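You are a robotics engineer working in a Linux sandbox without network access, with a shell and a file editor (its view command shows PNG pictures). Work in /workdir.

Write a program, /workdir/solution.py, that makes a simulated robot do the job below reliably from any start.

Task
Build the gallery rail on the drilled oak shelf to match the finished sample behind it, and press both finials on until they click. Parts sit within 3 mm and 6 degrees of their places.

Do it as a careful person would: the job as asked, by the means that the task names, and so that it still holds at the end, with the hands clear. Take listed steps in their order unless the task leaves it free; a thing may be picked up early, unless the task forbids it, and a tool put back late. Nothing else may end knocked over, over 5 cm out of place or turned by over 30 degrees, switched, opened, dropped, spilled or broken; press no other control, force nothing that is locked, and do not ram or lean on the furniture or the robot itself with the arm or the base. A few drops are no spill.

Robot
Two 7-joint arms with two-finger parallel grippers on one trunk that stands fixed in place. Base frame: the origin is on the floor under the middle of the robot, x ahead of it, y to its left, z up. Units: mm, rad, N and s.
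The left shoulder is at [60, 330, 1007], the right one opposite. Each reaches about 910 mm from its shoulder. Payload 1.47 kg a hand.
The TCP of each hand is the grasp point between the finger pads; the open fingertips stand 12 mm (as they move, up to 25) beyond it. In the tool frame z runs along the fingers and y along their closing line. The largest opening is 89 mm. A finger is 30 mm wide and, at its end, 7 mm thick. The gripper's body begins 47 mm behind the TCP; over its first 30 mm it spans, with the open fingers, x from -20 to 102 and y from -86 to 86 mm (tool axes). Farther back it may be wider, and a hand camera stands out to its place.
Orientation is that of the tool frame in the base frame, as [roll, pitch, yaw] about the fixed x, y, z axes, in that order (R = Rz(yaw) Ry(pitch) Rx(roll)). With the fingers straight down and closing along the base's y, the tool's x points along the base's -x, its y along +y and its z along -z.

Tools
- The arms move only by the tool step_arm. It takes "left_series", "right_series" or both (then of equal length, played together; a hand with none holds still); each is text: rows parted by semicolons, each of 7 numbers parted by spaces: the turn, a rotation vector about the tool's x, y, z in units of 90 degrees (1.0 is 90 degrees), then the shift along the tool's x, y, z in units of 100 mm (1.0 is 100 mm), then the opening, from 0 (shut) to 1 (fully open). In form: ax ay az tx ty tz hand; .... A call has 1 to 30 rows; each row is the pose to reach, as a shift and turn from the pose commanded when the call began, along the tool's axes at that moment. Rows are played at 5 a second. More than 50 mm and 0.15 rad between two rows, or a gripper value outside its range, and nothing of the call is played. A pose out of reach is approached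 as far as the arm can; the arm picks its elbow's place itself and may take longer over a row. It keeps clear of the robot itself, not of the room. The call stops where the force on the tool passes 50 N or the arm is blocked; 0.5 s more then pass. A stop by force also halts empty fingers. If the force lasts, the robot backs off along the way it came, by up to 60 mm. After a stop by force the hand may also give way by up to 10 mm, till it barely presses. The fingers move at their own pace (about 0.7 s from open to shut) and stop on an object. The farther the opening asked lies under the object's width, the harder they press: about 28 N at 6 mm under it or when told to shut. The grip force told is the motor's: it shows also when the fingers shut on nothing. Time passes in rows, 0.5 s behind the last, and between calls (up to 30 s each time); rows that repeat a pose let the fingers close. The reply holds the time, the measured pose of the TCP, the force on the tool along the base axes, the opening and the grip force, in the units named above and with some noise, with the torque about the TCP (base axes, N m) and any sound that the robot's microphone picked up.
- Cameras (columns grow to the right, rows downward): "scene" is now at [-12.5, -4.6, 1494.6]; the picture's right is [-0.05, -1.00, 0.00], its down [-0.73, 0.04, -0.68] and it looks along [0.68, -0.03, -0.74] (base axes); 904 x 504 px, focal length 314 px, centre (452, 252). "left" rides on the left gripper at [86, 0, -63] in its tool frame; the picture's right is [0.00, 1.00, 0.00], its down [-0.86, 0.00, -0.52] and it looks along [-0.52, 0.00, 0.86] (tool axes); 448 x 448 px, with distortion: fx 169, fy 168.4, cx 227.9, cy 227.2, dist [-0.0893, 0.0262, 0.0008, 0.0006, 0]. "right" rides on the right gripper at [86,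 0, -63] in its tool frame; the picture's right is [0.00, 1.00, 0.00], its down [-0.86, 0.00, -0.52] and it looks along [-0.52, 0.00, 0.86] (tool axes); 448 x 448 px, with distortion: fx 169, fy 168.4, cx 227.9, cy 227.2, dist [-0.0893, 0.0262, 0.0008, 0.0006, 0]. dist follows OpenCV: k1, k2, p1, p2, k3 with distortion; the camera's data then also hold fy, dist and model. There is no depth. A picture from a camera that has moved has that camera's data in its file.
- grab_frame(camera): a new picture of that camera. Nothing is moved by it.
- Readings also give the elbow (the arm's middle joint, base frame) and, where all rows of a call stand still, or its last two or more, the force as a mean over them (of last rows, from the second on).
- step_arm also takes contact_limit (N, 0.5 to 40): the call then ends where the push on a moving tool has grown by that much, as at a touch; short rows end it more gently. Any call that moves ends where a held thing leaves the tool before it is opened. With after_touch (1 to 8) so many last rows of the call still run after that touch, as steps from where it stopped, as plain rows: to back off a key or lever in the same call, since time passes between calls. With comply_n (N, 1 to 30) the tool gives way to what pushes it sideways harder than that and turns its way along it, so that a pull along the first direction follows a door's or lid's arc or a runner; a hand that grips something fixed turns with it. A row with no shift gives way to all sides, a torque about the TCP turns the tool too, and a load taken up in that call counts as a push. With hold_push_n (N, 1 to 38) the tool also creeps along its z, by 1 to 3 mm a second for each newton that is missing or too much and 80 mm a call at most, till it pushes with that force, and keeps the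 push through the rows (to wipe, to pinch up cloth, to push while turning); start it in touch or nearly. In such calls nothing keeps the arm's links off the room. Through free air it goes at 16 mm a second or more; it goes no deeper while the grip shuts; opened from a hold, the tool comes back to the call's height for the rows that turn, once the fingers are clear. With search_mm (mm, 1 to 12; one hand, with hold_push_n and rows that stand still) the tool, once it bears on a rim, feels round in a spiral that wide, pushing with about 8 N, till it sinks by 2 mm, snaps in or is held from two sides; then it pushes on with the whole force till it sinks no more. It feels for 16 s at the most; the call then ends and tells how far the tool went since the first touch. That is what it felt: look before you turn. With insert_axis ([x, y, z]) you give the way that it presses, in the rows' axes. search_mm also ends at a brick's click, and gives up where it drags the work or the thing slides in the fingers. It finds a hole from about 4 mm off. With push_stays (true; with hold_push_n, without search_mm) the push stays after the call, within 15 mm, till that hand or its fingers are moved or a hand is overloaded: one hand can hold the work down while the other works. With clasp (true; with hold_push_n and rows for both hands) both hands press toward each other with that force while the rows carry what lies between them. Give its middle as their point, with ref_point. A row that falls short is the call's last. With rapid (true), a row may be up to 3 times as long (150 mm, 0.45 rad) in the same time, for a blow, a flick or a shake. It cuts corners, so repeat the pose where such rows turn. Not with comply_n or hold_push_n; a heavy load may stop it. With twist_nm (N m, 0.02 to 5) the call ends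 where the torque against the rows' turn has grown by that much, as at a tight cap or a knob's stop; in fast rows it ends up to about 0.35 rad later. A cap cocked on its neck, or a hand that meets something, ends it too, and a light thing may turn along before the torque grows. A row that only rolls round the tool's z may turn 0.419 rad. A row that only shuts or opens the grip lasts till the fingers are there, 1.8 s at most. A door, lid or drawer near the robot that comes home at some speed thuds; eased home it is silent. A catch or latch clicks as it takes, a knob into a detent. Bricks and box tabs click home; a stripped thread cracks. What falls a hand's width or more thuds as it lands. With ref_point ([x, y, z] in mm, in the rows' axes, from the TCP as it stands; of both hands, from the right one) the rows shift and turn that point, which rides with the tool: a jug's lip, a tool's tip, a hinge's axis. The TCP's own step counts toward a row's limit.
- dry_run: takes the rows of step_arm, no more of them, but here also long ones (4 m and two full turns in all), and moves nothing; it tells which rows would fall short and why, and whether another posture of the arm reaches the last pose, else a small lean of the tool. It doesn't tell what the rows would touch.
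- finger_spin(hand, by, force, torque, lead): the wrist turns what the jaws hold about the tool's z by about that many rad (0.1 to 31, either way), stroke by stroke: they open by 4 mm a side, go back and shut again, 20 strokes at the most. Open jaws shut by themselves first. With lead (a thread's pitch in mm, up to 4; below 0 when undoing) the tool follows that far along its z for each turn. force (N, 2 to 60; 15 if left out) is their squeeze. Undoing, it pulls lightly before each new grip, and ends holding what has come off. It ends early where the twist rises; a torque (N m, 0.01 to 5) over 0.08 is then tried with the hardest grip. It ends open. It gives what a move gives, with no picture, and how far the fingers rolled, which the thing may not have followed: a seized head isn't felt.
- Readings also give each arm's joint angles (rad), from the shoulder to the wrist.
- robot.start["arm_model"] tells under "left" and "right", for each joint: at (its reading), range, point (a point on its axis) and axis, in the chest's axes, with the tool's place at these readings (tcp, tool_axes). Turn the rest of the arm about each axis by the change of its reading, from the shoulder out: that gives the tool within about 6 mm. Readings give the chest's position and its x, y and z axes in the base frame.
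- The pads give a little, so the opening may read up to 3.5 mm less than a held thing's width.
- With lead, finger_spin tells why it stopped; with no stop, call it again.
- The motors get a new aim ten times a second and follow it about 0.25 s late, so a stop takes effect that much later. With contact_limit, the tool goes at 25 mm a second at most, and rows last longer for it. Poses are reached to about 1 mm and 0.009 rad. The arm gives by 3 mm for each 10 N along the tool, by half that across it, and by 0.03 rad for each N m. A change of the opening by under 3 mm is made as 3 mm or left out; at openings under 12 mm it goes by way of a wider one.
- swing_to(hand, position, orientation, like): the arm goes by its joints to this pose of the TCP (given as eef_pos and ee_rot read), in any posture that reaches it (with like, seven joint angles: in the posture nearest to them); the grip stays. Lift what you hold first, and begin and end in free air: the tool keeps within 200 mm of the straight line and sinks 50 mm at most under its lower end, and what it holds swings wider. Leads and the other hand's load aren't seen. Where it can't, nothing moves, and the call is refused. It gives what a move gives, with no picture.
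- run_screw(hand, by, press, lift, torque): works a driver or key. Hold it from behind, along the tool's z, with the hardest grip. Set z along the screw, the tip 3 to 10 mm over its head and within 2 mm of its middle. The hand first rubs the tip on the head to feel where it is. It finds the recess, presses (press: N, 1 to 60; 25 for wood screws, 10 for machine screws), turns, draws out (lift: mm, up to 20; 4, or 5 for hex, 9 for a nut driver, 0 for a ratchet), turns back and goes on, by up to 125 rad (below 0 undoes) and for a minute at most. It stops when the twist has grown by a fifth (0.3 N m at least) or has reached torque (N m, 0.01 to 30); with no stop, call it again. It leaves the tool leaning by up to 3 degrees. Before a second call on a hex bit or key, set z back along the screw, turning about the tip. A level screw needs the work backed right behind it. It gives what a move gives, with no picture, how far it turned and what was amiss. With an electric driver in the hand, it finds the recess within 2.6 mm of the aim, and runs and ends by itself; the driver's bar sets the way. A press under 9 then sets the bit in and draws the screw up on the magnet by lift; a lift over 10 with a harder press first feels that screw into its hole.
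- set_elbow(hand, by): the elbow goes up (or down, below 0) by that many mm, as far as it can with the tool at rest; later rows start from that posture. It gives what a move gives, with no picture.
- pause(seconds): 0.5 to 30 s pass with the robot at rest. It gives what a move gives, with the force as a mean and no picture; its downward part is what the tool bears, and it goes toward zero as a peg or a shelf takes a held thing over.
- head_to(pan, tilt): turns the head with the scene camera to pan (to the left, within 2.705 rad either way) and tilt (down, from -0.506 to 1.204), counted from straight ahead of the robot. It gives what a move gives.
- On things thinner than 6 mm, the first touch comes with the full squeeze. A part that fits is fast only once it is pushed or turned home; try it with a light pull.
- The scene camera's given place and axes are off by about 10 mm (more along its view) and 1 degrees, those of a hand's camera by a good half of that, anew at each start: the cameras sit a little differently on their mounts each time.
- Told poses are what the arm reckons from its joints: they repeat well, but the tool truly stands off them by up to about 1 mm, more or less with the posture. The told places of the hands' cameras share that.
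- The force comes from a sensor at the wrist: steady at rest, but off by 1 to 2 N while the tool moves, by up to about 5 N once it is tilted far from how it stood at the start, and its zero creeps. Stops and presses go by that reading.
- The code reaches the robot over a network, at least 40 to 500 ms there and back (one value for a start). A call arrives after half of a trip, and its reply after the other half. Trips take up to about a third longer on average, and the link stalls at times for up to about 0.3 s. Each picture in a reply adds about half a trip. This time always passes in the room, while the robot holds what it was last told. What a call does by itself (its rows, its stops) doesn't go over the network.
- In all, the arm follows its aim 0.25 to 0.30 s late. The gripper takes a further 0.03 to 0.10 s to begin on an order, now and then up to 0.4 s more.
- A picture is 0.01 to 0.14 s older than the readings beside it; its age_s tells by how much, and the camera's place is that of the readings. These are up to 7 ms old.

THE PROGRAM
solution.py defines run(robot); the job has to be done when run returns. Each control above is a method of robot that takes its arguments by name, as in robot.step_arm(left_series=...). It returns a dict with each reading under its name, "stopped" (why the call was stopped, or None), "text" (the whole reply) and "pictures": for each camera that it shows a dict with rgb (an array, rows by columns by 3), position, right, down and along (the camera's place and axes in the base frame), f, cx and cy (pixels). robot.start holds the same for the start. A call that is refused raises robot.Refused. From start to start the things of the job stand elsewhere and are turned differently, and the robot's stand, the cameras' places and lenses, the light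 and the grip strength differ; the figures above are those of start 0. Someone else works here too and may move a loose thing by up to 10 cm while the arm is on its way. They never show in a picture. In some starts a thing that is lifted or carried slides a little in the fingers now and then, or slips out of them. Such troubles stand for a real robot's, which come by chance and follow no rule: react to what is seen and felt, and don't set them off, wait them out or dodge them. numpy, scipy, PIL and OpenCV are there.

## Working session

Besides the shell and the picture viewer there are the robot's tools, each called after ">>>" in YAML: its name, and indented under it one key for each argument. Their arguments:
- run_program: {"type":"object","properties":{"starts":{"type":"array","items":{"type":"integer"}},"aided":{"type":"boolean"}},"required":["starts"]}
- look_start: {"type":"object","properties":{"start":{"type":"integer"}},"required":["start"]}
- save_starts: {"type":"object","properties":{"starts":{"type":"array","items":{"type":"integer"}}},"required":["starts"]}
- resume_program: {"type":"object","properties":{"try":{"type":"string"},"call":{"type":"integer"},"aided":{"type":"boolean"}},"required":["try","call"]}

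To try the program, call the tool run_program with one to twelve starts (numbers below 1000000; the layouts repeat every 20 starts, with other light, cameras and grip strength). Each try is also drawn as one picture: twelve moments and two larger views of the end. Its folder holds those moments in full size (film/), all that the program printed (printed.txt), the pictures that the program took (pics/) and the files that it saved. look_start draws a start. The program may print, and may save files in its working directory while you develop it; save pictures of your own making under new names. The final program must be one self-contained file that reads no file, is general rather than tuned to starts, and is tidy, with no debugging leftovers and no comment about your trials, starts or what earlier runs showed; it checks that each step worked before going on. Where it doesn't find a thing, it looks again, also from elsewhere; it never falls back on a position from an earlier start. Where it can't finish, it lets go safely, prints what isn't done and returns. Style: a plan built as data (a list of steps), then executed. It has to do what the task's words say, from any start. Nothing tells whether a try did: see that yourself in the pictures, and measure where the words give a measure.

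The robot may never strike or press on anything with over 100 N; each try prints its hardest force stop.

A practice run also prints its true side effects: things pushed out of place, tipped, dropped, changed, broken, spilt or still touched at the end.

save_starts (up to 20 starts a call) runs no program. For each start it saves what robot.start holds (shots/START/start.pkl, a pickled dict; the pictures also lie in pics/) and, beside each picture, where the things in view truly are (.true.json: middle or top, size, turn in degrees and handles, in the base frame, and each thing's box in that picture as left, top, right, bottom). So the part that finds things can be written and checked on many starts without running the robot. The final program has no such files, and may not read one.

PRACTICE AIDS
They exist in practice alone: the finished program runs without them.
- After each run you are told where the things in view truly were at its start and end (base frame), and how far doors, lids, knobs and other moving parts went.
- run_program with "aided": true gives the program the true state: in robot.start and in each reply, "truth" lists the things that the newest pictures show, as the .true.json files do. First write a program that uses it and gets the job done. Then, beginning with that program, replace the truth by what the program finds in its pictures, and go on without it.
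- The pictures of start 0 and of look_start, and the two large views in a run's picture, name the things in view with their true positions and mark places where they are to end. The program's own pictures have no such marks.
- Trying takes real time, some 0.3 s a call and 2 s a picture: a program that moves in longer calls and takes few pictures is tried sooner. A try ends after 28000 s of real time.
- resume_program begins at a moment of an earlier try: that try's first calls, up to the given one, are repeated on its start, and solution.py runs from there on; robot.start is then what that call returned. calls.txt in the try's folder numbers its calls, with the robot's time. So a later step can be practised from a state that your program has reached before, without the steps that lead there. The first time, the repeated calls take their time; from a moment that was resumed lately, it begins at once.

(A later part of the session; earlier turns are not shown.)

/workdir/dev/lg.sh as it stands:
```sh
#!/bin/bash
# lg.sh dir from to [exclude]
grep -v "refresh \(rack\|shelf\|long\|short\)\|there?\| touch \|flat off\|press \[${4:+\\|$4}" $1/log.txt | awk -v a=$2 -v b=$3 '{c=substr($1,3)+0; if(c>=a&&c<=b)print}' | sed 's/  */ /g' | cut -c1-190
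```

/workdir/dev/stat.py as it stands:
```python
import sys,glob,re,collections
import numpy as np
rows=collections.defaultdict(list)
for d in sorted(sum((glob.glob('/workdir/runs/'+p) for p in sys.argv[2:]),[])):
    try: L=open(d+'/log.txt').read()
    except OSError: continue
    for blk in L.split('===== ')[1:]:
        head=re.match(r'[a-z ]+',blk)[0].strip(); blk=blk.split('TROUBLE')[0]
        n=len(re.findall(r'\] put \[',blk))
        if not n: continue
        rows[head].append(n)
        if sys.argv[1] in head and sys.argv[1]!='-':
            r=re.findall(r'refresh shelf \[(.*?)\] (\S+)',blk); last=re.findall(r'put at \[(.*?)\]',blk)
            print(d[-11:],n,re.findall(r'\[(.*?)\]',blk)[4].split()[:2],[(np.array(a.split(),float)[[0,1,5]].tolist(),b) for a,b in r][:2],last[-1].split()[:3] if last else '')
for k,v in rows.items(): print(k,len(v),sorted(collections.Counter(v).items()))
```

>>> run_program:
  starts: [400,401,402,404,405,406,407,408,409,410,411,412]
  aided: true

```text
start 400: the program ran to its end; ended at 1047 s after 662 calls; force stops 0; side effects: none; picture: runs/039_start400/film.png
truly, at the start (base frame, mm): drilled oak shelf middle [745.0, -10.0, 751.0], turned -90.0 degrees; turned spindle middle [676.0, 371.0, 781.0], turned -90.0 degrees; turned spindle middle [676.0, 335.0, 781.0], turned -90.0 degrees; turned spindle middle [676.0, 299.0, 781.0], turned -90.0 degrees; turned spindle middle [676.0, 263.0, 781.0], turned -90.0 degrees; turned spindle middle [724.0, 371.0, 781.0], turned -90.0 degrees; turned spindle middle [724.0, 335.0, 781.0], turned -90.0 degrees; turned spindle middle [724.0, 299.0, 781.0], turned -90.0 degrees; turned spindle middle [724.0, 263.0, 781.0], turned -90.0 degrees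; dark corner post middle [676.0, 407.0, 788.0], turned -90.0 degrees; short top rail middle [755.0, -305.0, 747.0], turned -81.0 degrees; dark corner post middle [724.0, 407.0, 788.0], turned -90.0 degrees; short top rail middle [716.0, -395.0, 747.0], turned -108.0 degrees; long top rail middle [561.0, -3.0, 747.0], turned -90.0 degrees; dark finial middle [597.0, -241.0, 752.0], turned -67.0 degrees; dark finial middle [640.0, -312.0, 752.0], turned -112.0 degrees
truly, at the end (base frame, mm): drilled oak shelf middle [745.0, -10.0, 751.0], turned -90.0 degrees; turned spindle middle [683.0, 98.0, 784.0], turned -110.0 degrees; turned spindle middle [683.0, 26.0, 784.0], turned -169.0 degrees; turned spindle middle [683.0, -118.0, 784.0], turned -179.0 degrees; turned spindle middle [805.0, 170.0, 784.0], turned -160.0 degrees; turned spindle middle [683.0, -46.0, 784.0], turned -169.0 degrees; turned spindle middle [745.0, -190.0, 784.0], turned 149.0 degrees; turned spindle middle [745.0, 170.0, 784.0], turned -5.0 degrees; dark corner post middle [683.0, -190.0, 791.0], turned -79.0 degrees; short top rail middle [745.0, -190.0, 814.0], turned -90.0 degrees; dark corner post middle [683.0, 170.0, 791.0], turned -110.0 degrees; short top rail middle [745.0, 170.0, 814.0], turned -90.0 degrees; long top rail middle [683.0, -10.0, 814.0], turned -90.0 degrees; dark finial middle [683.0, 170.0, 833.0], turned -43.0 degrees; dark finial middle [683.0, -190.0, 833.0], turned -72.0 degrees
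Mishap: the spindle slipped out of the fingers.

start 401: the program ran to its end; ended at 1254 s after 766 calls; force stops 0; side effects: none; picture: runs/039_start401/film.png
truly, at the start (base frame, mm): drilled oak shelf middle [745.0, 90.0, 751.0], turned -90.0 degrees; turned spindle middle [676.0, 471.0, 781.0], turned -90.0 degrees; turned spindle middle [676.0, 435.0, 781.0], turned -90.0 degrees; turned spindle middle [676.0, 399.0, 781.0], turned -90.0 degrees; turned spindle middle [676.0, 363.0, 781.0], turned -90.0 degrees; turned spindle middle [724.0, 471.0, 781.0], turned -90.0 degrees; turned spindle middle [724.0, 435.0, 781.0], turned -90.0 degrees; turned spindle middle [724.0, 399.0, 781.0], turned -90.0 degrees; turned spindle middle [724.0, 363.0, 781.0], turned -90.0 degrees; dark corner post middle [676.0, 507.0, 788.0], turned -90.0 degrees; short top rail middle [771.0, -196.0, 747.0], turned -86.0 degrees; dark corner post middle [724.0, 507.0, 788.0], turned -90.0 degrees; short top rail middle [750.0, -282.0, 747.0], turned -103.0 degrees; long top rail middle [581.0, 51.0, 747.0], turned -88.0 degrees; dark finial middle [566.0, -199.0, 752.0], turned -85.0 degrees; dark finial middle [608.0, -247.0, 749.0], turned -154.0 degrees
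truly, at the end (base frame, mm): drilled oak shelf middle [744.0, 89.0, 751.0], turned -90.0 degrees; turned spindle middle [805.0, 269.0, 784.0], turned -102.0 degrees; turned spindle middle [683.0, 197.0, 784.0], turned -148.0 degrees; turned spindle middle [683.0, 125.0, 784.0], turned -159.0 degrees; turned spindle middle [745.0, 269.0, 784.0], turned -165.0 degrees; turned spindle middle [683.0, 53.0, 784.0], turned -159.0 degrees; turned spindle middle [682.0, -19.0, 784.0], turned -167.0 degrees; dark corner post middle [682.0, -91.0, 791.0], turned -175.0 degrees; short top rail middle [744.0, -91.0, 814.0], turned -90.0 degrees; dark corner post middle [683.0, 269.0, 791.0], turned -110.0 degrees; short top rail middle [745.0, 269.0, 814.0], turned -90.0 degrees; long top rail middle [682.0, 89.0, 814.0], turned -90.0 degrees; dark finial middle [682.0, -91.0, 833.0], turned -75.0 degrees; dark finial middle [683.0, 269.0, 833.0], turned 82.0 degrees
Mishap: the short rail slipped out of the fingers.
Mishap: the finial is not where it was.

start 402: the program ran to its end; ended at 1026 s after 594 calls; force stops 0; side effects: none; picture: runs/039_start402/film.png
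truly, at the start (base frame, mm): drilled oak shelf middle [745.0, 90.0, 751.0], turned -90.0 degrees; turned spindle middle [676.0, 471.0, 781.0], turned -90.0 degrees; turned spindle middle [676.0, 435.0, 781.0], turned -90.0 degrees; turned spindle middle [676.0, 399.0, 781.0], turned -90.0 degrees; turned spindle middle [676.0, 363.0, 781.0], turned -90.0 degrees; turned spindle middle [724.0, 471.0, 781.0], turned -90.0 degrees; turned spindle middle [724.0, 435.0, 781.0], turned -90.0 degrees; turned spindle middle [724.0, 399.0, 781.0], turned -90.0 degrees; turned spindle middle [724.0, 363.0, 781.0], turned -90.0 degrees; dark corner post middle [676.0, 507.0, 788.0], turned -90.0 degrees; short top rail middle [711.0, -197.0, 747.0], turned -105.0 degrees; dark corner post middle [724.0, 507.0, 788.0], turned -90.0 degrees; short top rail middle [709.0, -291.0, 747.0], turned -82.0 degrees; long top rail middle [593.0, 157.0, 747.0], turned -98.0 degrees; dark finial middle [607.0, -117.0, 749.0], turned -154.0 degrees; dark finial middle [527.0, -240.0, 752.0], turned -66.0 degrees
truly, at the end (base frame, mm): drilled oak shelf middle [745.0, 90.0, 751.0], turned -90.0 degrees; turned spindle middle [805.0, 270.0, 784.0], turned -101.0 degrees; turned spindle middle [683.0, 198.0, 784.0], turned -149.0 degrees; turned spindle middle [683.0, 126.0, 784.0], turned -159.0 degrees; turned spindle middle [683.0, 54.0, 784.0], turned -159.0 degrees; turned spindle middle [745.0, 270.0, 784.0], turned -150.0 degrees; turned spindle middle [683.0, -18.0, 784.0], turned -169.0 degrees; dark corner post middle [683.0, -90.0, 791.0], turned 179.0 degrees; short top rail middle [745.0, 270.0, 814.0], turned -90.0 degrees; dark corner post middle [683.0, 270.0,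 791.0], turned -110.0 degrees; short top rail middle [745.0, -90.0, 814.0], turned -90.0 degrees; long top rail middle [683.0, 90.0, 814.0], turned -90.0 degrees; dark finial middle [683.0, 270.0, 833.0], turned 106.0 degrees; dark finial middle [683.0, -90.0, 833.0], turned -40.0 degrees

start 404: the program ran to its end; ended at 1057 s after 551 calls; force stops 0; side effects: none; picture: runs/039_start404/film.png
truly, at the start (base frame, mm): drilled oak shelf middle [745.0, -60.0, 751.0], turned -90.0 degrees; turned spindle middle [676.0, 321.0, 781.0], turned -90.0 degrees; turned spindle middle [676.0, 285.0, 781.0], turned -90.0 degrees; turned spindle middle [676.0, 249.0, 781.0], turned -90.0 degrees; turned spindle middle [676.0, 213.0, 781.0], turned -90.0 degrees; turned spindle middle [724.0, 321.0, 781.0], turned -90.0 degrees; turned spindle middle [724.0, 285.0, 781.0], turned -90.0 degrees; turned spindle middle [724.0, 249.0, 781.0], turned -90.0 degrees; turned spindle middle [724.0, 213.0, 781.0], turned -90.0 degrees; dark corner post middle [676.0, 357.0, 788.0], turned -90.0 degrees; short top rail middle [707.0, -355.0, 747.0], turned -95.0 degrees; dark corner post middle [724.0, 357.0, 788.0], turned -90.0 degrees; short top rail middle [726.0, -436.0, 747.0], turned -85.0 degrees; long top rail middle [586.0, -122.0, 747.0], turned 74.0 degrees; dark finial middle [556.0, -357.0, 752.0], turned -90.0 degrees; dark finial middle [559.0, -401.0, 752.0], turned -94.0 degrees
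truly, at the end (base frame, mm): drilled oak shelf middle [745.0, -60.0, 751.0], turned -90.0 degrees; turned spindle middle [683.0, -168.0, 784.0], turned -70.0 degrees; turned spindle middle [683.0, -96.0, 784.0], turned -120.0 degrees; turned spindle middle [683.0, 48.0, 784.0], turned -50.0 degrees; turned spindle middle [683.0, -24.0, 784.0], turned -60.0 degrees; dark corner post middle [683.0, -240.0, 791.0], turned -78.0 degrees; short top rail middle [745.0, 120.0, 814.0], turned -90.0 degrees; dark corner post middle [683.0, 120.0, 791.0], turned -109.0 degrees; short top rail middle [745.0, -240.0, 814.0], turned -90.0 degrees; long top rail middle [683.0, -60.0, 814.0], turned 90.0 degrees; dark finial middle [683.0, 120.0, 833.0], turned -116.0 degrees; dark finial middle [683.0, -240.0, 833.0], turned 11.0 degrees

start 405: the program ran to its end; ended at 1256 s after 693 calls; force stops 0; side effects: none; picture: runs/039_start405/film.png
truly, at the start (base frame, mm): drilled oak shelf middle [745.0, -10.0, 751.0], turned -90.0 degrees; turned spindle middle [676.0, 371.0, 781.0], turned -90.0 degrees; turned spindle middle [676.0, 335.0, 781.0], turned -90.0 degrees; turned spindle middle [676.0, 299.0, 781.0], turned -90.0 degrees; turned spindle middle [676.0, 263.0, 781.0], turned -90.0 degrees; turned spindle middle [724.0, 371.0, 781.0], turned -90.0 degrees; turned spindle middle [724.0, 335.0, 781.0], turned -90.0 degrees; turned spindle middle [724.0, 299.0, 781.0], turned -90.0 degrees; turned spindle middle [724.0, 263.0, 781.0], turned -90.0 degrees; dark corner post middle [676.0, 407.0, 788.0], turned -90.0 degrees; short top rail middle [734.0, -303.0, 747.0], turned 95.0 degrees; dark corner post middle [724.0, 407.0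, 788.0], turned -90.0 degrees; short top rail middle [762.0, -400.0, 747.0], turned -96.0 degrees; long top rail middle [562.0, 50.0, 747.0], turned -103.0 degrees; dark finial middle [546.0, -184.0, 752.0], turned -93.0 degrees; dark finial middle [568.0, -327.0, 752.0], turned -93.0 degrees
truly, at the end (base frame, mm): drilled oak shelf middle [745.0, -10.0, 751.0], turned -90.0 degrees; turned spindle middle [683.0, 26.0, 784.0], turned -120.0 degrees; turned spindle middle [683.0, -46.0, 784.0], turned -169.0 degrees; turned spindle middle [683.0, -118.0, 784.0], turned -178.0 degrees; turned spindle middle [683.0, 98.0, 784.0], turned -159.0 degrees; dark corner post middle [683.0, -190.0, 791.0], turned -76.0 degrees; short top rail middle [745.0, 170.0, 814.0], turned -90.0 degrees; dark corner post middle [683.0, 170.0, 791.0], turned -111.0 degrees; short top rail middle [745.0, -190.0, 814.0], turned -90.0 degrees; long top rail middle [683.0, -10.0, 814.0], turned -90.0 degrees; dark finial middle [683.0, -190.0, 833.0], turned -124.0 degrees; dark finial middle [683.0, 170.0, 833.0], turned -141.0 degrees

start 406: the program ran to its end; ended at 1233 s after 652 calls; force stops 0; side effects: none; picture: runs/039_start406/film.png
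truly, at the start (base frame, mm): drilled oak shelf middle [745.0, 40.0, 751.0], turned -90.0 degrees; turned spindle middle [676.0, 421.0, 781.0], turned -90.0 degrees; turned spindle middle [676.0, 385.0, 781.0], turned -90.0 degrees; turned spindle middle [676.0, 349.0, 781.0], turned -90.0 degrees; turned spindle middle [676.0, 313.0, 781.0], turned -90.0 degrees; turned spindle middle [724.0, 421.0, 781.0], turned -90.0 degrees; turned spindle middle [724.0, 385.0, 781.0], turned -90.0 degrees; turned spindle middle [724.0, 349.0, 781.0], turned -90.0 degrees; turned spindle middle [724.0, 313.0, 781.0], turned -90.0 degrees; dark corner post middle [676.0, 457.0, 788.0], turned -90.0 degrees; short top rail middle [770.0, -212.0, 747.0], turned -86.0 degrees; dark corner post middle [724.0, 457.0, 788.0], turned -90.0 degrees; short top rail middle [686.0, -365.0, 747.0], turned 48.0 degrees; long top rail middle [570.0, -11.0, 747.0], turned -95.0 degrees; dark finial middle [644.0, -253.0, 752.0], turned -89.0 degrees; dark finial middle [562.0, -300.0, 752.0], turned -61.0 degrees
truly, at the end (base frame, mm): drilled oak shelf middle [745.0, 40.0, 751.0], turned -90.0 degrees; turned spindle middle [745.0, 220.0, 784.0], turned -160.0 degrees; turned spindle middle [805.0, 220.0, 784.0], turned -149.0 degrees; turned spindle middle [683.0, -68.0, 784.0], turned -166.0 degrees; turned spindle middle [683.0, 148.0, 784.0], turned -159.0 degrees; turned spindle middle [683.0, 76.0, 784.0], turned -159.0 degrees; turned spindle middle [683.0, 4.0, 784.0], turned -168.0 degrees; dark corner post middle [683.0, 220.0, 791.0], turned -111.0 degrees; short top rail middle [745.0, -140.0, 814.0], turned -90.0 degrees; dark corner post middle [683.0, -140.0, 791.0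], turned -119.0 degrees; short top rail middle [745.0, 220.0, 814.0], turned -90.0 degrees; long top rail middle [683.0, 40.0, 814.0], turned -90.0 degrees; dark finial middle [683.0, -140.0, 833.0], turned -55.0 degrees; dark finial middle [683.0, 220.0, 833.0], turned 6.0 degrees
Mishap: the long rail slipped out of the fingers.

start 407: the program ran to its end; ended at 1021 s after 550 calls; force stops 0; side effects: none; picture: runs/039_start407/film.png
truly, at the start (base frame, mm): drilled oak shelf middle [718.0, -48.0, 751.0], turned -96.0 degrees; turned spindle middle [676.0, 371.0, 781.0], turned -90.0 degrees; turned spindle middle [676.0, 335.0, 781.0], turned -90.0 degrees; turned spindle middle [676.0, 299.0, 781.0], turned -90.0 degrees; turned spindle middle [676.0, 263.0, 781.0], turned -90.0 degrees; turned spindle middle [724.0, 371.0, 781.0], turned -90.0 degrees; turned spindle middle [724.0, 335.0, 781.0], turned -90.0 degrees; turned spindle middle [724.0, 299.0, 781.0], turned -90.0 degrees; turned spindle middle [724.0, 263.0, 781.0], turned -90.0 degrees; dark corner post middle [676.0, 407.0, 788.0], turned -90.0 degrees; short top rail middle [688.0, -297.0, 747.0], turned -90.0 degrees; dark corner post middle [724.0, 407.0, 788.0], turned -90.0 degrees; short top rail middle [700.0, -360.0, 747.0], turned -100.0 degrees; long top rail middle [543.0, 1.0, 747.0], turned 89.0 degrees; dark finial middle [575.0, -236.0, 749.0], turned -30.0 degrees; dark finial middle [575.0, -291.0, 752.0], turned -106.0 degrees
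truly, at the end (base frame, mm): drilled oak shelf middle [718.0, -48.0, 751.0], turned -96.0 degrees; turned spindle middle [660.0, -6.0, 784.0], turned -116.0 degrees; turned spindle middle [652.0, -78.0, 784.0], turned -175.0 degrees; turned spindle middle [645.0, -149.0, 784.0], turned -175.0 degrees; turned spindle middle [736.0, 131.0, 784.0], turned -166.0 degrees; turned spindle middle [795.0, 125.0, 784.0], turned -155.0 degrees; turned spindle middle [667.0, 66.0, 784.0], turned -165.0 degrees; dark corner post middle [638.0, -221.0, 791.0], turned -85.0 degrees; short top rail middle [736.0, 131.0, 814.0], turned -96.0 degrees; dark corner post middle [674.0, 137.0, 791.0], turned -115.0 degrees; short top rail middle [700.0, -227.0, 814.0], turned -96.0 degrees; long top rail middle [656.0, -42.0, 814.0], turned 84.0 degrees; dark finial middle [674.0, 137.0, 833.0], turned 115.0 degrees; dark finial middle [638.0, -221.0, 833.0], turned -108.0 degrees

start 408: the program ran to its end; ended at 1014 s after 578 calls; force stops 0; side effects: none; picture: runs/039_start408/film.png
truly, at the start (base frame, mm): drilled oak shelf middle [745.0, -10.0, 751.0], turned -90.0 degrees; turned spindle middle [676.0, 371.0, 781.0], turned -90.0 degrees; turned spindle middle [676.0, 335.0, 781.0], turned -90.0 degrees; turned spindle middle [676.0, 299.0, 781.0], turned -90.0 degrees; turned spindle middle [676.0, 263.0, 781.0], turned -90.0 degrees; turned spindle middle [724.0, 371.0, 781.0], turned -90.0 degrees; turned spindle middle [724.0, 335.0, 781.0], turned -90.0 degrees; turned spindle middle [724.0, 299.0, 781.0], turned -90.0 degrees; turned spindle middle [724.0, 263.0, 781.0], turned -90.0 degrees; dark corner post middle [676.0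, 407.0, 788.0], turned -90.0 degrees; short top rail middle [716.0, -287.0, 747.0], turned -95.0 degrees; dark corner post middle [724.0, 407.0, 788.0], turned -90.0 degrees; short top rail middle [738.0, -386.0, 747.0], turned -104.0 degrees; long top rail middle [579.0, -50.0, 747.0], turned -94.0 degrees; dark finial middle [607.0, -307.0, 752.0], turned -98.0 degrees; dark finial middle [530.0, -323.0, 752.0], turned -58.0 degrees
truly, at the end (base frame, mm): drilled oak shelf middle [745.0, -10.0, 751.0], turned -90.0 degrees; turned spindle middle [683.0, 26.0, 784.0], turned -120.0 degrees; turned spindle middle [683.0, -46.0, 784.0], turned -168.0 degrees; turned spindle middle [683.0, -118.0, 784.0], turned -178.0 degrees; turned spindle middle [745.0, 170.0, 784.0], turned -161.0 degrees; turned spindle middle [805.0, 170.0, 784.0], turned -149.0 degrees; turned spindle middle [683.0, 98.0, 784.0], turned -158.0 degrees; dark corner post middle [683.0, -190.0, 791.0], turned -79.0 degrees; short top rail middle [745.0, -190.0, 814.0], turned -90.0 degrees; dark corner post middle [683.0, 170.0, 791.0], turned -112.0 degrees; short top rail middle [745.0, 170.0, 814.0], turned -90.0 degrees; long top rail middle [683.0, -10.0, 814.0], turned -90.0 degrees; dark finial middle [683.0, -190.0, 833.0], turned -81.0 degrees; dark finial middle [683.0, 170.0, 833.0], turned 25.0 degrees

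start 409: the program ran to its end; ended at 1025 s after 529 calls; force stops 0; side effects: none; picture: runs/039_start409/film.png
truly, at the start (base frame, mm): drilled oak shelf middle [745.0, -10.0, 751.0], turned -90.0 degrees; turned spindle middle [676.0, 371.0, 781.0], turned -90.0 degrees; turned spindle middle [676.0, 335.0, 781.0], turned -90.0 degrees; turned spindle middle [676.0, 299.0, 781.0], turned -90.0 degrees; turned spindle middle [676.0, 263.0, 781.0], turned -90.0 degrees; turned spindle middle [724.0, 371.0, 781.0], turned -90.0 degrees; turned spindle middle [724.0, 335.0, 781.0], turned -90.0 degrees; turned spindle middle [724.0, 299.0, 781.0], turned -90.0 degrees; turned spindle middle [724.0, 263.0, 781.0], turned -90.0 degrees; dark corner post middle [676.0, 407.0, 788.0], turned -90.0 degrees; short top rail middle [767.0, -294.0, 747.0], turned -86.0 degrees; dark corner post middle [724.0, 407.0, 788.0], turned -90.0 degrees; short top rail middle [696.0, -412.0, 747.0], turned -53.0 degrees; long top rail middle [605.0, -53.0, 747.0], turned -81.0 degrees; dark finial middle [571.0, -299.0, 752.0], turned -57.0 degrees; dark finial middle [527.0, -287.0, 752.0], turned -85.0 degrees
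truly, at the end (base frame, mm): drilled oak shelf middle [745.0, -10.0, 751.0], turned -90.0 degrees; turned spindle middle [683.0, 26.0, 784.0], turned -119.0 degrees; turned spindle middle [683.0, -46.0, 784.0], turned -169.0 degrees; turned spindle middle [683.0, -118.0, 784.0], turned -179.0 degrees; turned spindle middle [745.0, 170.0, 784.0], turned -160.0 degrees; turned spindle middle [805.0, 170.0, 784.0], turned -146.0 degrees; turned spindle middle [683.0, 98.0, 784.0], turned -159.0 degrees; turned spindle middle [745.0, -190.0, 784.0], turned 172.0 degrees; dark corner post middle [683.0, -190.0, 791.0], turned -78.0 degrees; short top rail middle [745.0, -190.0, 814.0], turned -90.0 degrees; dark corner post middle [683.0, 170.0, 791.0], turned -110.0 degrees; short top rail middle [745.0, 170.0, 814.0], turned -90.0 degrees; long top rail middle [683.0, -10.0, 814.0], turned -90.0 degrees; dark finial middle [683.0, -190.0, 833.0], turned 40.0 degrees; dark finial middle [683.0, 170.0, 833.0], turned -64.0 degrees

start 410: the program ran to its end; ended at 1198 s after 584 calls; force stops 0; side effects: none; picture: runs/039_start410/film.png
truly, at the start (base frame, mm): drilled oak shelf middle [762.0, 59.0, 751.0], turned 83.0 degrees; turned spindle middle [676.0, 421.0, 781.0], turned -90.0 degrees; turned spindle middle [676.0, 385.0, 781.0], turned -90.0 degrees; turned spindle middle [676.0, 349.0, 781.0], turned -90.0 degrees; turned spindle middle [676.0, 313.0, 781.0], turned -90.0 degrees; turned spindle middle [724.0, 421.0, 781.0], turned -90.0 degrees; turned spindle middle [724.0, 385.0, 781.0], turned -90.0 degrees; turned spindle middle [724.0, 349.0, 781.0], turned -90.0 degrees; turned spindle middle [724.0, 313.0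, 781.0], turned -90.0 degrees; dark corner post middle [676.0, 457.0, 788.0], turned -90.0 degrees; short top rail middle [741.0, -253.0, 747.0], turned -102.0 degrees; dark corner post middle [724.0, 457.0, 788.0], turned -90.0 degrees; short top rail middle [704.0, -343.0, 747.0], turned -95.0 degrees; long top rail middle [570.0, 107.0, 747.0], turned -93.0 degrees; dark finial middle [586.0, -249.0, 752.0], turned -66.0 degrees; dark finial middle [547.0, -208.0, 752.0], turned -105.0 degrees
truly, at the end (base frame, mm): drilled oak shelf middle [728.0, 62.0, 751.0], turned 83.0 degrees; turned spindle middle [803.0, 162.0, 784.0], turned -147.0 degrees; turned spindle middle [794.0, 91.0, 784.0], turned -155.0 degrees; turned spindle middle [647.0, -109.0, 784.0], turned -176.0 degrees; turned spindle middle [691.0, 248.0, 784.0], turned -108.0 degrees; turned spindle middle [786.0, 19.0, 784.0], turned -166.0 degrees; turned spindle middle [777.0, -52.0, 784.0], turned -166.0 degrees; short top rail middle [707.0, -116.0, 814.0], turned 83.0 degrees; dark corner post middle [812.0, 234.0, 791.0], turned -177.0 degrees; short top rail middle [750.0, 241.0, 814.0], turned 83.0 degrees; long top rail middle [790.0, 55.0, 814.0], turned -97.0 degrees; dark finial middle [812.0, 234.0, 833.0], turned -40.0 degrees; dark finial middle [768.0, -124.0, 833.0], turned -18.0 degrees

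start 411: the program ran to its end; ended at 1021 s after 560 calls; force stops 0; side effects: none; picture: runs/039_start411/film.png
truly, at the start (base frame, mm): drilled oak shelf middle [745.0, -10.0, 751.0], turned -90.0 degrees; turned spindle middle [676.0, 371.0, 781.0], turned -90.0 degrees; turned spindle middle [676.0, 335.0, 781.0], turned -90.0 degrees; turned spindle middle [676.0, 299.0, 781.0], turned -90.0 degrees; turned spindle middle [676.0, 263.0, 781.0], turned -90.0 degrees; turned spindle middle [724.0, 371.0, 781.0], turned -90.0 degrees; turned spindle middle [724.0, 335.0, 781.0], turned -90.0 degrees; turned spindle middle [724.0, 299.0, 781.0], turned -90.0 degrees; turned spindle middle [724.0, 263.0, 781.0], turned -90.0 degrees; dark corner post middle [676.0, 407.0, 788.0], turned -90.0 degrees; short top rail middle [698.0, -268.0, 747.0], turned -99.0 degrees; dark corner post middle [724.0, 407.0, 788.0], turned -90.0 degrees; short top rail middle [760.0, -395.0, 747.0], turned -104.0 degrees; long top rail middle [554.0, -18.0, 747.0], turned -86.0 degrees; dark finial middle [560.0, -272.0, 752.0], turned -64.0 degrees; dark finial middle [654.0, -387.0, 749.0], turned -135.0 degrees
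truly, at the end (base frame, mm): drilled oak shelf middle [745.0, -10.0, 751.0], turned -90.0 degrees; turned spindle middle [683.0, 26.0, 784.0], turned -120.0 degrees; turned spindle middle [683.0, -46.0, 784.0], turned -169.0 degrees; turned spindle middle [683.0, -118.0, 784.0], turned -179.0 degrees; turned spindle middle [745.0, 170.0, 784.0], turned -160.0 degrees; turned spindle middle [805.0, 170.0, 784.0], turned -149.0 degrees; turned spindle middle [683.0, 98.0, 784.0], turned -159.0 degrees; dark corner post middle [683.0, -190.0, 791.0], turned -79.0 degrees; short top rail middle [745.0, 170.0, 814.0], turned -90.0 degrees; dark corner post middle [683.0, 170.0, 791.0], turned -110.0 degrees; short top rail middle [745.0, -190.0, 814.0], turned -90.0 degrees; long top rail middle [683.0, -10.0, 814.0], turned -90.0 degrees; dark finial middle [683.0, -190.0, 833.0], turned 33.0 degrees; dark finial middle [683.0, 170.0, 833.0], turned 120.0 degrees

start 412: the program ran to its end; ended at 1307 s after 768 calls; force stops 0; side effects: none; picture: runs/039_start412/film.png
truly, at the start (base frame, mm): drilled oak shelf middle [745.0, -60.0, 751.0], turned -90.0 degrees; turned spindle middle [676.0, 321.0, 781.0], turned -90.0 degrees; turned spindle middle [676.0, 285.0, 781.0], turned -90.0 degrees; turned spindle middle [676.0, 249.0, 781.0], turned -90.0 degrees; turned spindle middle [676.0, 213.0, 781.0], turned -90.0 degrees; turned spindle middle [724.0, 321.0, 781.0], turned -90.0 degrees; turned spindle middle [724.0, 285.0, 781.0], turned -90.0 degrees; turned spindle middle [724.0, 249.0, 781.0], turned -90.0 degrees; turned spindle middle [724.0, 213.0, 781.0], turned -90.0 degrees; dark corner post middle [676.0,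 357.0, 788.0], turned -90.0 degrees; short top rail middle [729.0, -355.0, 747.0], turned -89.0 degrees; dark corner post middle [724.0, 357.0, 788.0], turned -90.0 degrees; short top rail middle [744.0, -434.0, 747.0], turned -100.0 degrees; long top rail middle [571.0, 13.0, 747.0], turned -98.0 degrees; dark finial middle [616.0, -241.0, 752.0], turned -77.0 degrees; dark finial middle [574.0, -308.0, 749.0], turned -23.0 degrees
truly, at the end (base frame, mm): drilled oak shelf middle [745.0, -60.0, 751.0], turned -90.0 degrees; turned spindle middle [683.0, -168.0, 784.0], turned -70.0 degrees; turned spindle middle [683.0, -96.0, 784.0], turned -120.0 degrees; turned spindle middle [745.0, 120.0, 784.0], turned 121.0 degrees; turned spindle middle [683.0, 48.0, 784.0], turned -159.0 degrees; turned spindle middle [805.0, 120.0, 784.0], turned -147.0 degrees; turned spindle middle [683.0, -24.0, 784.0], turned -60.0 degrees; dark corner post middle [683.0, -240.0, 791.0], turned -77.0 degrees; short top rail middle [745.0, 120.0, 814.0], turned -90.0 degrees; dark corner post middle [683.0, 120.0, 791.0], turned -111.0 degrees; short top rail middle [745.0, -240.0, 814.0], turned -90.0 degrees; long top rail middle [683.0, -60.0, 814.0], turned -90.0 degrees; dark finial middle [683.0, -240.0, 833.0], turned -65.0 degrees; dark finial middle [683.0, 120.0, 833.0], turned 121.0 degrees
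Mishap: the spindle slipped out of the fingers.
Mishap: the spindle slipped out of the fingers.
Mishap: the fingers did not get hold of the spindle.
```

```bash
cd /workdir; python dev/stat.py - 'runs/03[89]*' 2>&1 | tail -20 | cut -c1-200; for d in runs/03[89]*; do awk -v d=$d '/=====/{if(n>1||m>3)print d, n, m, t; n=0;m=0; t=$0} / put \[/{n++} /put at/{m++} END{if(n>1||m>3)print d,n,m,t}' $d/log.txt; done | sed 's/  */ /g; s/\[ /[/g' | cut -c1-150
```

```text
runs/038_start270 5 4 [c249 v60 t533] ===== stand a spindle 0.15 left [675.37 421.34 781.4 ] [39.78 19.99 -0. ] grip [-6.57 -5.5 56.53] 29.00 -> [810.
runs/038_start270 2 9 [c463 v89 t959] ===== lay the long rail 2.22 right [569.8 107.54 747.43] [86.79 44.97 0.01] grip [-115.14 0. 30.35] 36.00 -> [79
runs/038_start310 4 6 [c260 v60 t485] ===== stand a spindle 0.15 left [676. 421.49 781.07] [40.12 20. -0. ] grip [-6.56 -5.5 56.53] 29.00 -> [806.23 1
runs/038_start314 5 6 [c285 v64 t580] ===== stand a spindle 2.98 left [676.45 335.5 782.15] [49.9 20. 0. ] grip [-5.5 -6.56 56.53] 29.00 -> [797.82 45
runs/038_start323 4 5 [c547 v96 t959] ===== set a finial on its post 0.53 right [553.46 -265.64 752.13] [-51.04 20.01 0.01] grip [-6.58 -3.8 30.71] 35
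runs/038_start334 3 5 [c87 v36 t167] ===== stand a post 2.46 left [676.56 407.99 787.8 ] [60.09 5. -0.01] grip [-1.1 -1.9 49. ] 36.00 -> [697.27 167.1
runs/038_start354 3 5 [c329 v72 t752] ===== stand a spindle 0.13 left [724.94 370.19 780.57] [60.16 12. 0. ] grip [-2.6 -4.51 57.5 ] 29.00 -> [779.12 
runs/038_start370 3 5 [c171 v48 t321] ===== stand a spindle 0.47 left [723.75 312.87 780.49] [50.07 27. -0. ] grip [-7.31 -8.71 55.31] 29.00 -> [779.0
runs/038_start370 1 6 [c433 v85 t778] ===== lay the long rail 2.30 right [570.13 106.11 746.9 ] [87. 44.98 0.01] grip [-115.14 -0. 30.35] 36.00 -> [79
runs/038_start390 4 4 [c207 v52 t400] ===== stand a spindle 0.42 left [677.22 422.76 781.64] [49.55 27. 0. ] grip [-7.31 -8.71 55.31] 29.00 -> [791.87
runs/039_start400 3 6 [c161 v48 t283] ===== stand a post 0.48 left [677.06 407.61 788.87] [-50.1 27. 0. ] grip [-7.32 8.73 46.36] 36.00 -> [684.75 -18
runs/039_start400 4 5 [c307 v68 t509] ===== stand a spindle 0.23 left [724.69 371.81 781.87] [59.93 20. 0. ] grip [-4.28 -7.42 56.53] 29.00 -> [806.04
runs/039_start400 3 4 [c352 v72 t572] ===== stand a post 0.00 left [724.83 407.77 788.87] [10.01 12. 0. ] grip [-5.14 -0.91 48.54] 36.00 -> [684.02 17
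runs/039_start401 5 13 [c118 v35 t226] ===== stand a post 0.25 left [675.44 507.49 788.65] [60.05 12.01 -0.01] grip [-2.61 -4.52 48.54] 36.00 -> [683.
runs/039_start401 5 4 [c355 v61 t587] ===== stand a spindle 0.09 left [724.13 472.23 781.65] [60.09 12.01 -0.01] grip [-2.61 -4.52 57.5 ] 29.00 -> [74
runs/039_start405 6 8 [c64 v27 t138] ===== stand a spindle 1.39 right [674.74 263.59 780.06] [59.94 41.01 0.03] grip [-8.19 -14.23 51.91] 29.00 -> [80
runs/039_start405 3 4 [c159 v37 t308] ===== stand a post 0.48 left [675.33 407.16 787.13] [-50.04 27.01 0.03] grip [-7.34 8.74 46.35] 36.00 -> [682.46
runs/039_start405 4 7 [c253 v49 t485] ===== stand a spindle 0.00 left [675.17 370.91 780.11] [-0.02 12.01 0.03] grip [-5.21 0. 57.5 ] 29.00 -> [682.47
runs/039_start405 1 4 [c384 v65 t712] ===== stand a post 0.00 left [723.32 407.37 787.14] [9.94 12.01 0.03] grip [-5.13 -0.91 48.54] 36.00 -> [682.42 
runs/039_start405 4 12 [c541 v81 t1001] ===== set a finial on its post 0.30 right [544.72 -183.34 753.6 ] [64.99 9.99 -0. ] grip [2.17 -3.77 29.32] 35
runs/039_start406 4 6 [c352 v67 t709] ===== stand a post 0.00 left [675.8 457.33 788.25] [10.02 12. 0. ] grip [-5.14 -0.91 48.54] 36.00 -> [682.61 220
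runs/039_start408 3 3 [c500 v83 t883] ===== set a finial on its post 0.48 left [531.4 -322.52 753.35] [-56.47 27.99 0. ] grip [5.59 -2.04 31.2 ] 35.00
runs/039_start409 3 4 [c60 v27 t134] ===== stand a spindle 1.39 right [676.63 262.61 780.99] [60.1 41. -0. ] grip [-8.22 -14.23 51.9 ] 29.00 -> [805.3
runs/039_start411 3 3 [c432 v79 t803] ===== set a finial on its post 0.31 right [560. -271.09 753.03] [-44.6 10. -0.01] grip [-2.18 3.77 29.32] 35.00 
runs/039_start412 5 5 [c432 v103 t761] ===== stand a spindle 3.20 left [798.06 256.17 747.71] [-41.43 -13.99 0. ] grip [-23.08 0. 38.48] 29.00 -> [745
runs/039_start412 1 5 [c577 v122 t1003] ===== lay the long rail 0.22 right [571.8 12.27 747.73] [82.33 -0.19 0.01] grip [0. -0. 27.09] 36.00 -> [683.3
```

```bash
cd /workdir; dev/lg.sh runs/039_start405 64 125 | grep -v "there" | sed 's/  */ /g; s/\[ /[/g; s/, \[.*//' | cut -c1-120 | head -50; dev/lg.sh runs/039_start400 307 350 | grep -v "there" | sed 's/  */ /g; s/\[ /[/g' | cut -c1-100 | head -30
```

```text
[c64 v27 t138] fit 0.98 [0. -0. 1. 740.42]
[c64 v27 t138] lead finial 0.68 [564.96 -324.62 739.58 136.05 0. ] -> 1.00 [566.31 -326.1 752.17] [0. -0. 1.] 
[c64 v27 t138] FOUND finial [566.31 -326.1 752.17] None
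[c64 v27 t138] ===== stand a spindle 1.39 right [674.74 263.59 780.06] [59.94 41.01 0.03] grip [-8.19 -14.23 51.91] 29.0
[c72 v28 t159] gripped 12.90 [-0.5 0. -0.2] [0.63 -0.43 -0.79 -0.15 0.01 0.03]
[c75 v29 t167] in hand [0.19 -0.21 0.15 0.05 0.19 0.03] 0.55 at [767.51 -237.06 786.04]
[c83 v30 t180] put [0. 0.] from [0.05 0.21 13.88 0.19 -0.12 0.07]
[c85 v30 t184] put at [0.73 0.46 8.6 0.19 -0.23 -0.01] 12.90
[c88 v30 t189] put at [1.49 0.63 9.28 0.19 -0.12 0.07] 12.90
[c91 v30 t192] put [2. 0.] from [1.85 0.25 14.78 0.14 -0.2 -0.01]
[c93 v30 t196] put at [2.21 0.48 9.08 0.14 -0.2 -0.01] 12.90
[c96 v30 t200] put at [3.33 0.87 9.81 0.24 -0.26 -0.01] 12.90
[c99 v30 t203] put [-1. 1.73] from [-1.1 1.46 13.97 0.14 -0.2 -0.01]
[c101 v30 t207] put at [-0.63 1.49 9.81 0.24 -0.26 -0.01] 12.90
[c104 v30 t211] put [-1. -1.73] from [-0.94 -1.77 13.59 0.14 -0.2 -0.01]
[c106 v30 t214] put at [-0.23 -1.38 9.83 0.24 -0.26 -0.01] 12.90
[c109 v31 t218] in hand [0.03 -0.24 0.1 0.07 0.08 0.06] 0.62 at [768.35 -237.19 785.35]
[c118 v32 t233] put [0. 0.] from [-0.27 0.02 13.38 -0.17 -0.11 -0.13]
[c120 v32 t237] put at [0.84 0.38 9.81 -0.08 -0.17 -0.07] 12.90
[c124 v32 t241] put [1. 1.73] from [0.45 1.85 14.37 -0.2 -0.15 -0.11]
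[c307 v68 t509] ===== stand a spindle 0.23 left [724.69 371.81 781.87] [59.93 20. 0. ] grip [-4.28 -
[c315 v69 t522] gripped 12.80 [0.2 0. 0. ] [0.28 -0.86 0.32 0.03 -0. -0.19]
[c318 v70 t526] in hand [-0.2 -0.16 -0.16 -0.19 -0.28 -0.07] 0.76 at [770.04 218.42 785.93]
[c327 v71 t538] put [0. 0.] from [0.06 0.36 13.76 0.13 -0.03 -0.27]
[c329 v71 t542] put at [-0.01 0.15 8.76 0.13 -0.03 -0.27] 12.80
[c332 v71 t545] put at [0.5 1.3 9.54 0.08 -0. -0.27] 12.80
[c334 v71 t547] put [2. 0.] from [0.66 2.05 13.83 0.03 0.03 -0.27]
[c336 v71 t550] put at [1.02 1.85 9.74 0.08 -0. -0.27] 12.80
[c338 v71 t552] put [-1. 1.73] from [-1.56 -0.23 13.04 0.03 0.03 -0.27]
[c340 v71 t555] put at [-1.37 0.37 9.55 0.05 -0.05 -0.29] 12.80
[c344 v71 t558] put [-1. -1.73] from [1.14 -1.04 14.25 0.08 -0. -0.27]
[c348 v71 t566] put at [0.66 -0.93 -0.15 0.08 -0. -0.27] 12.80
```

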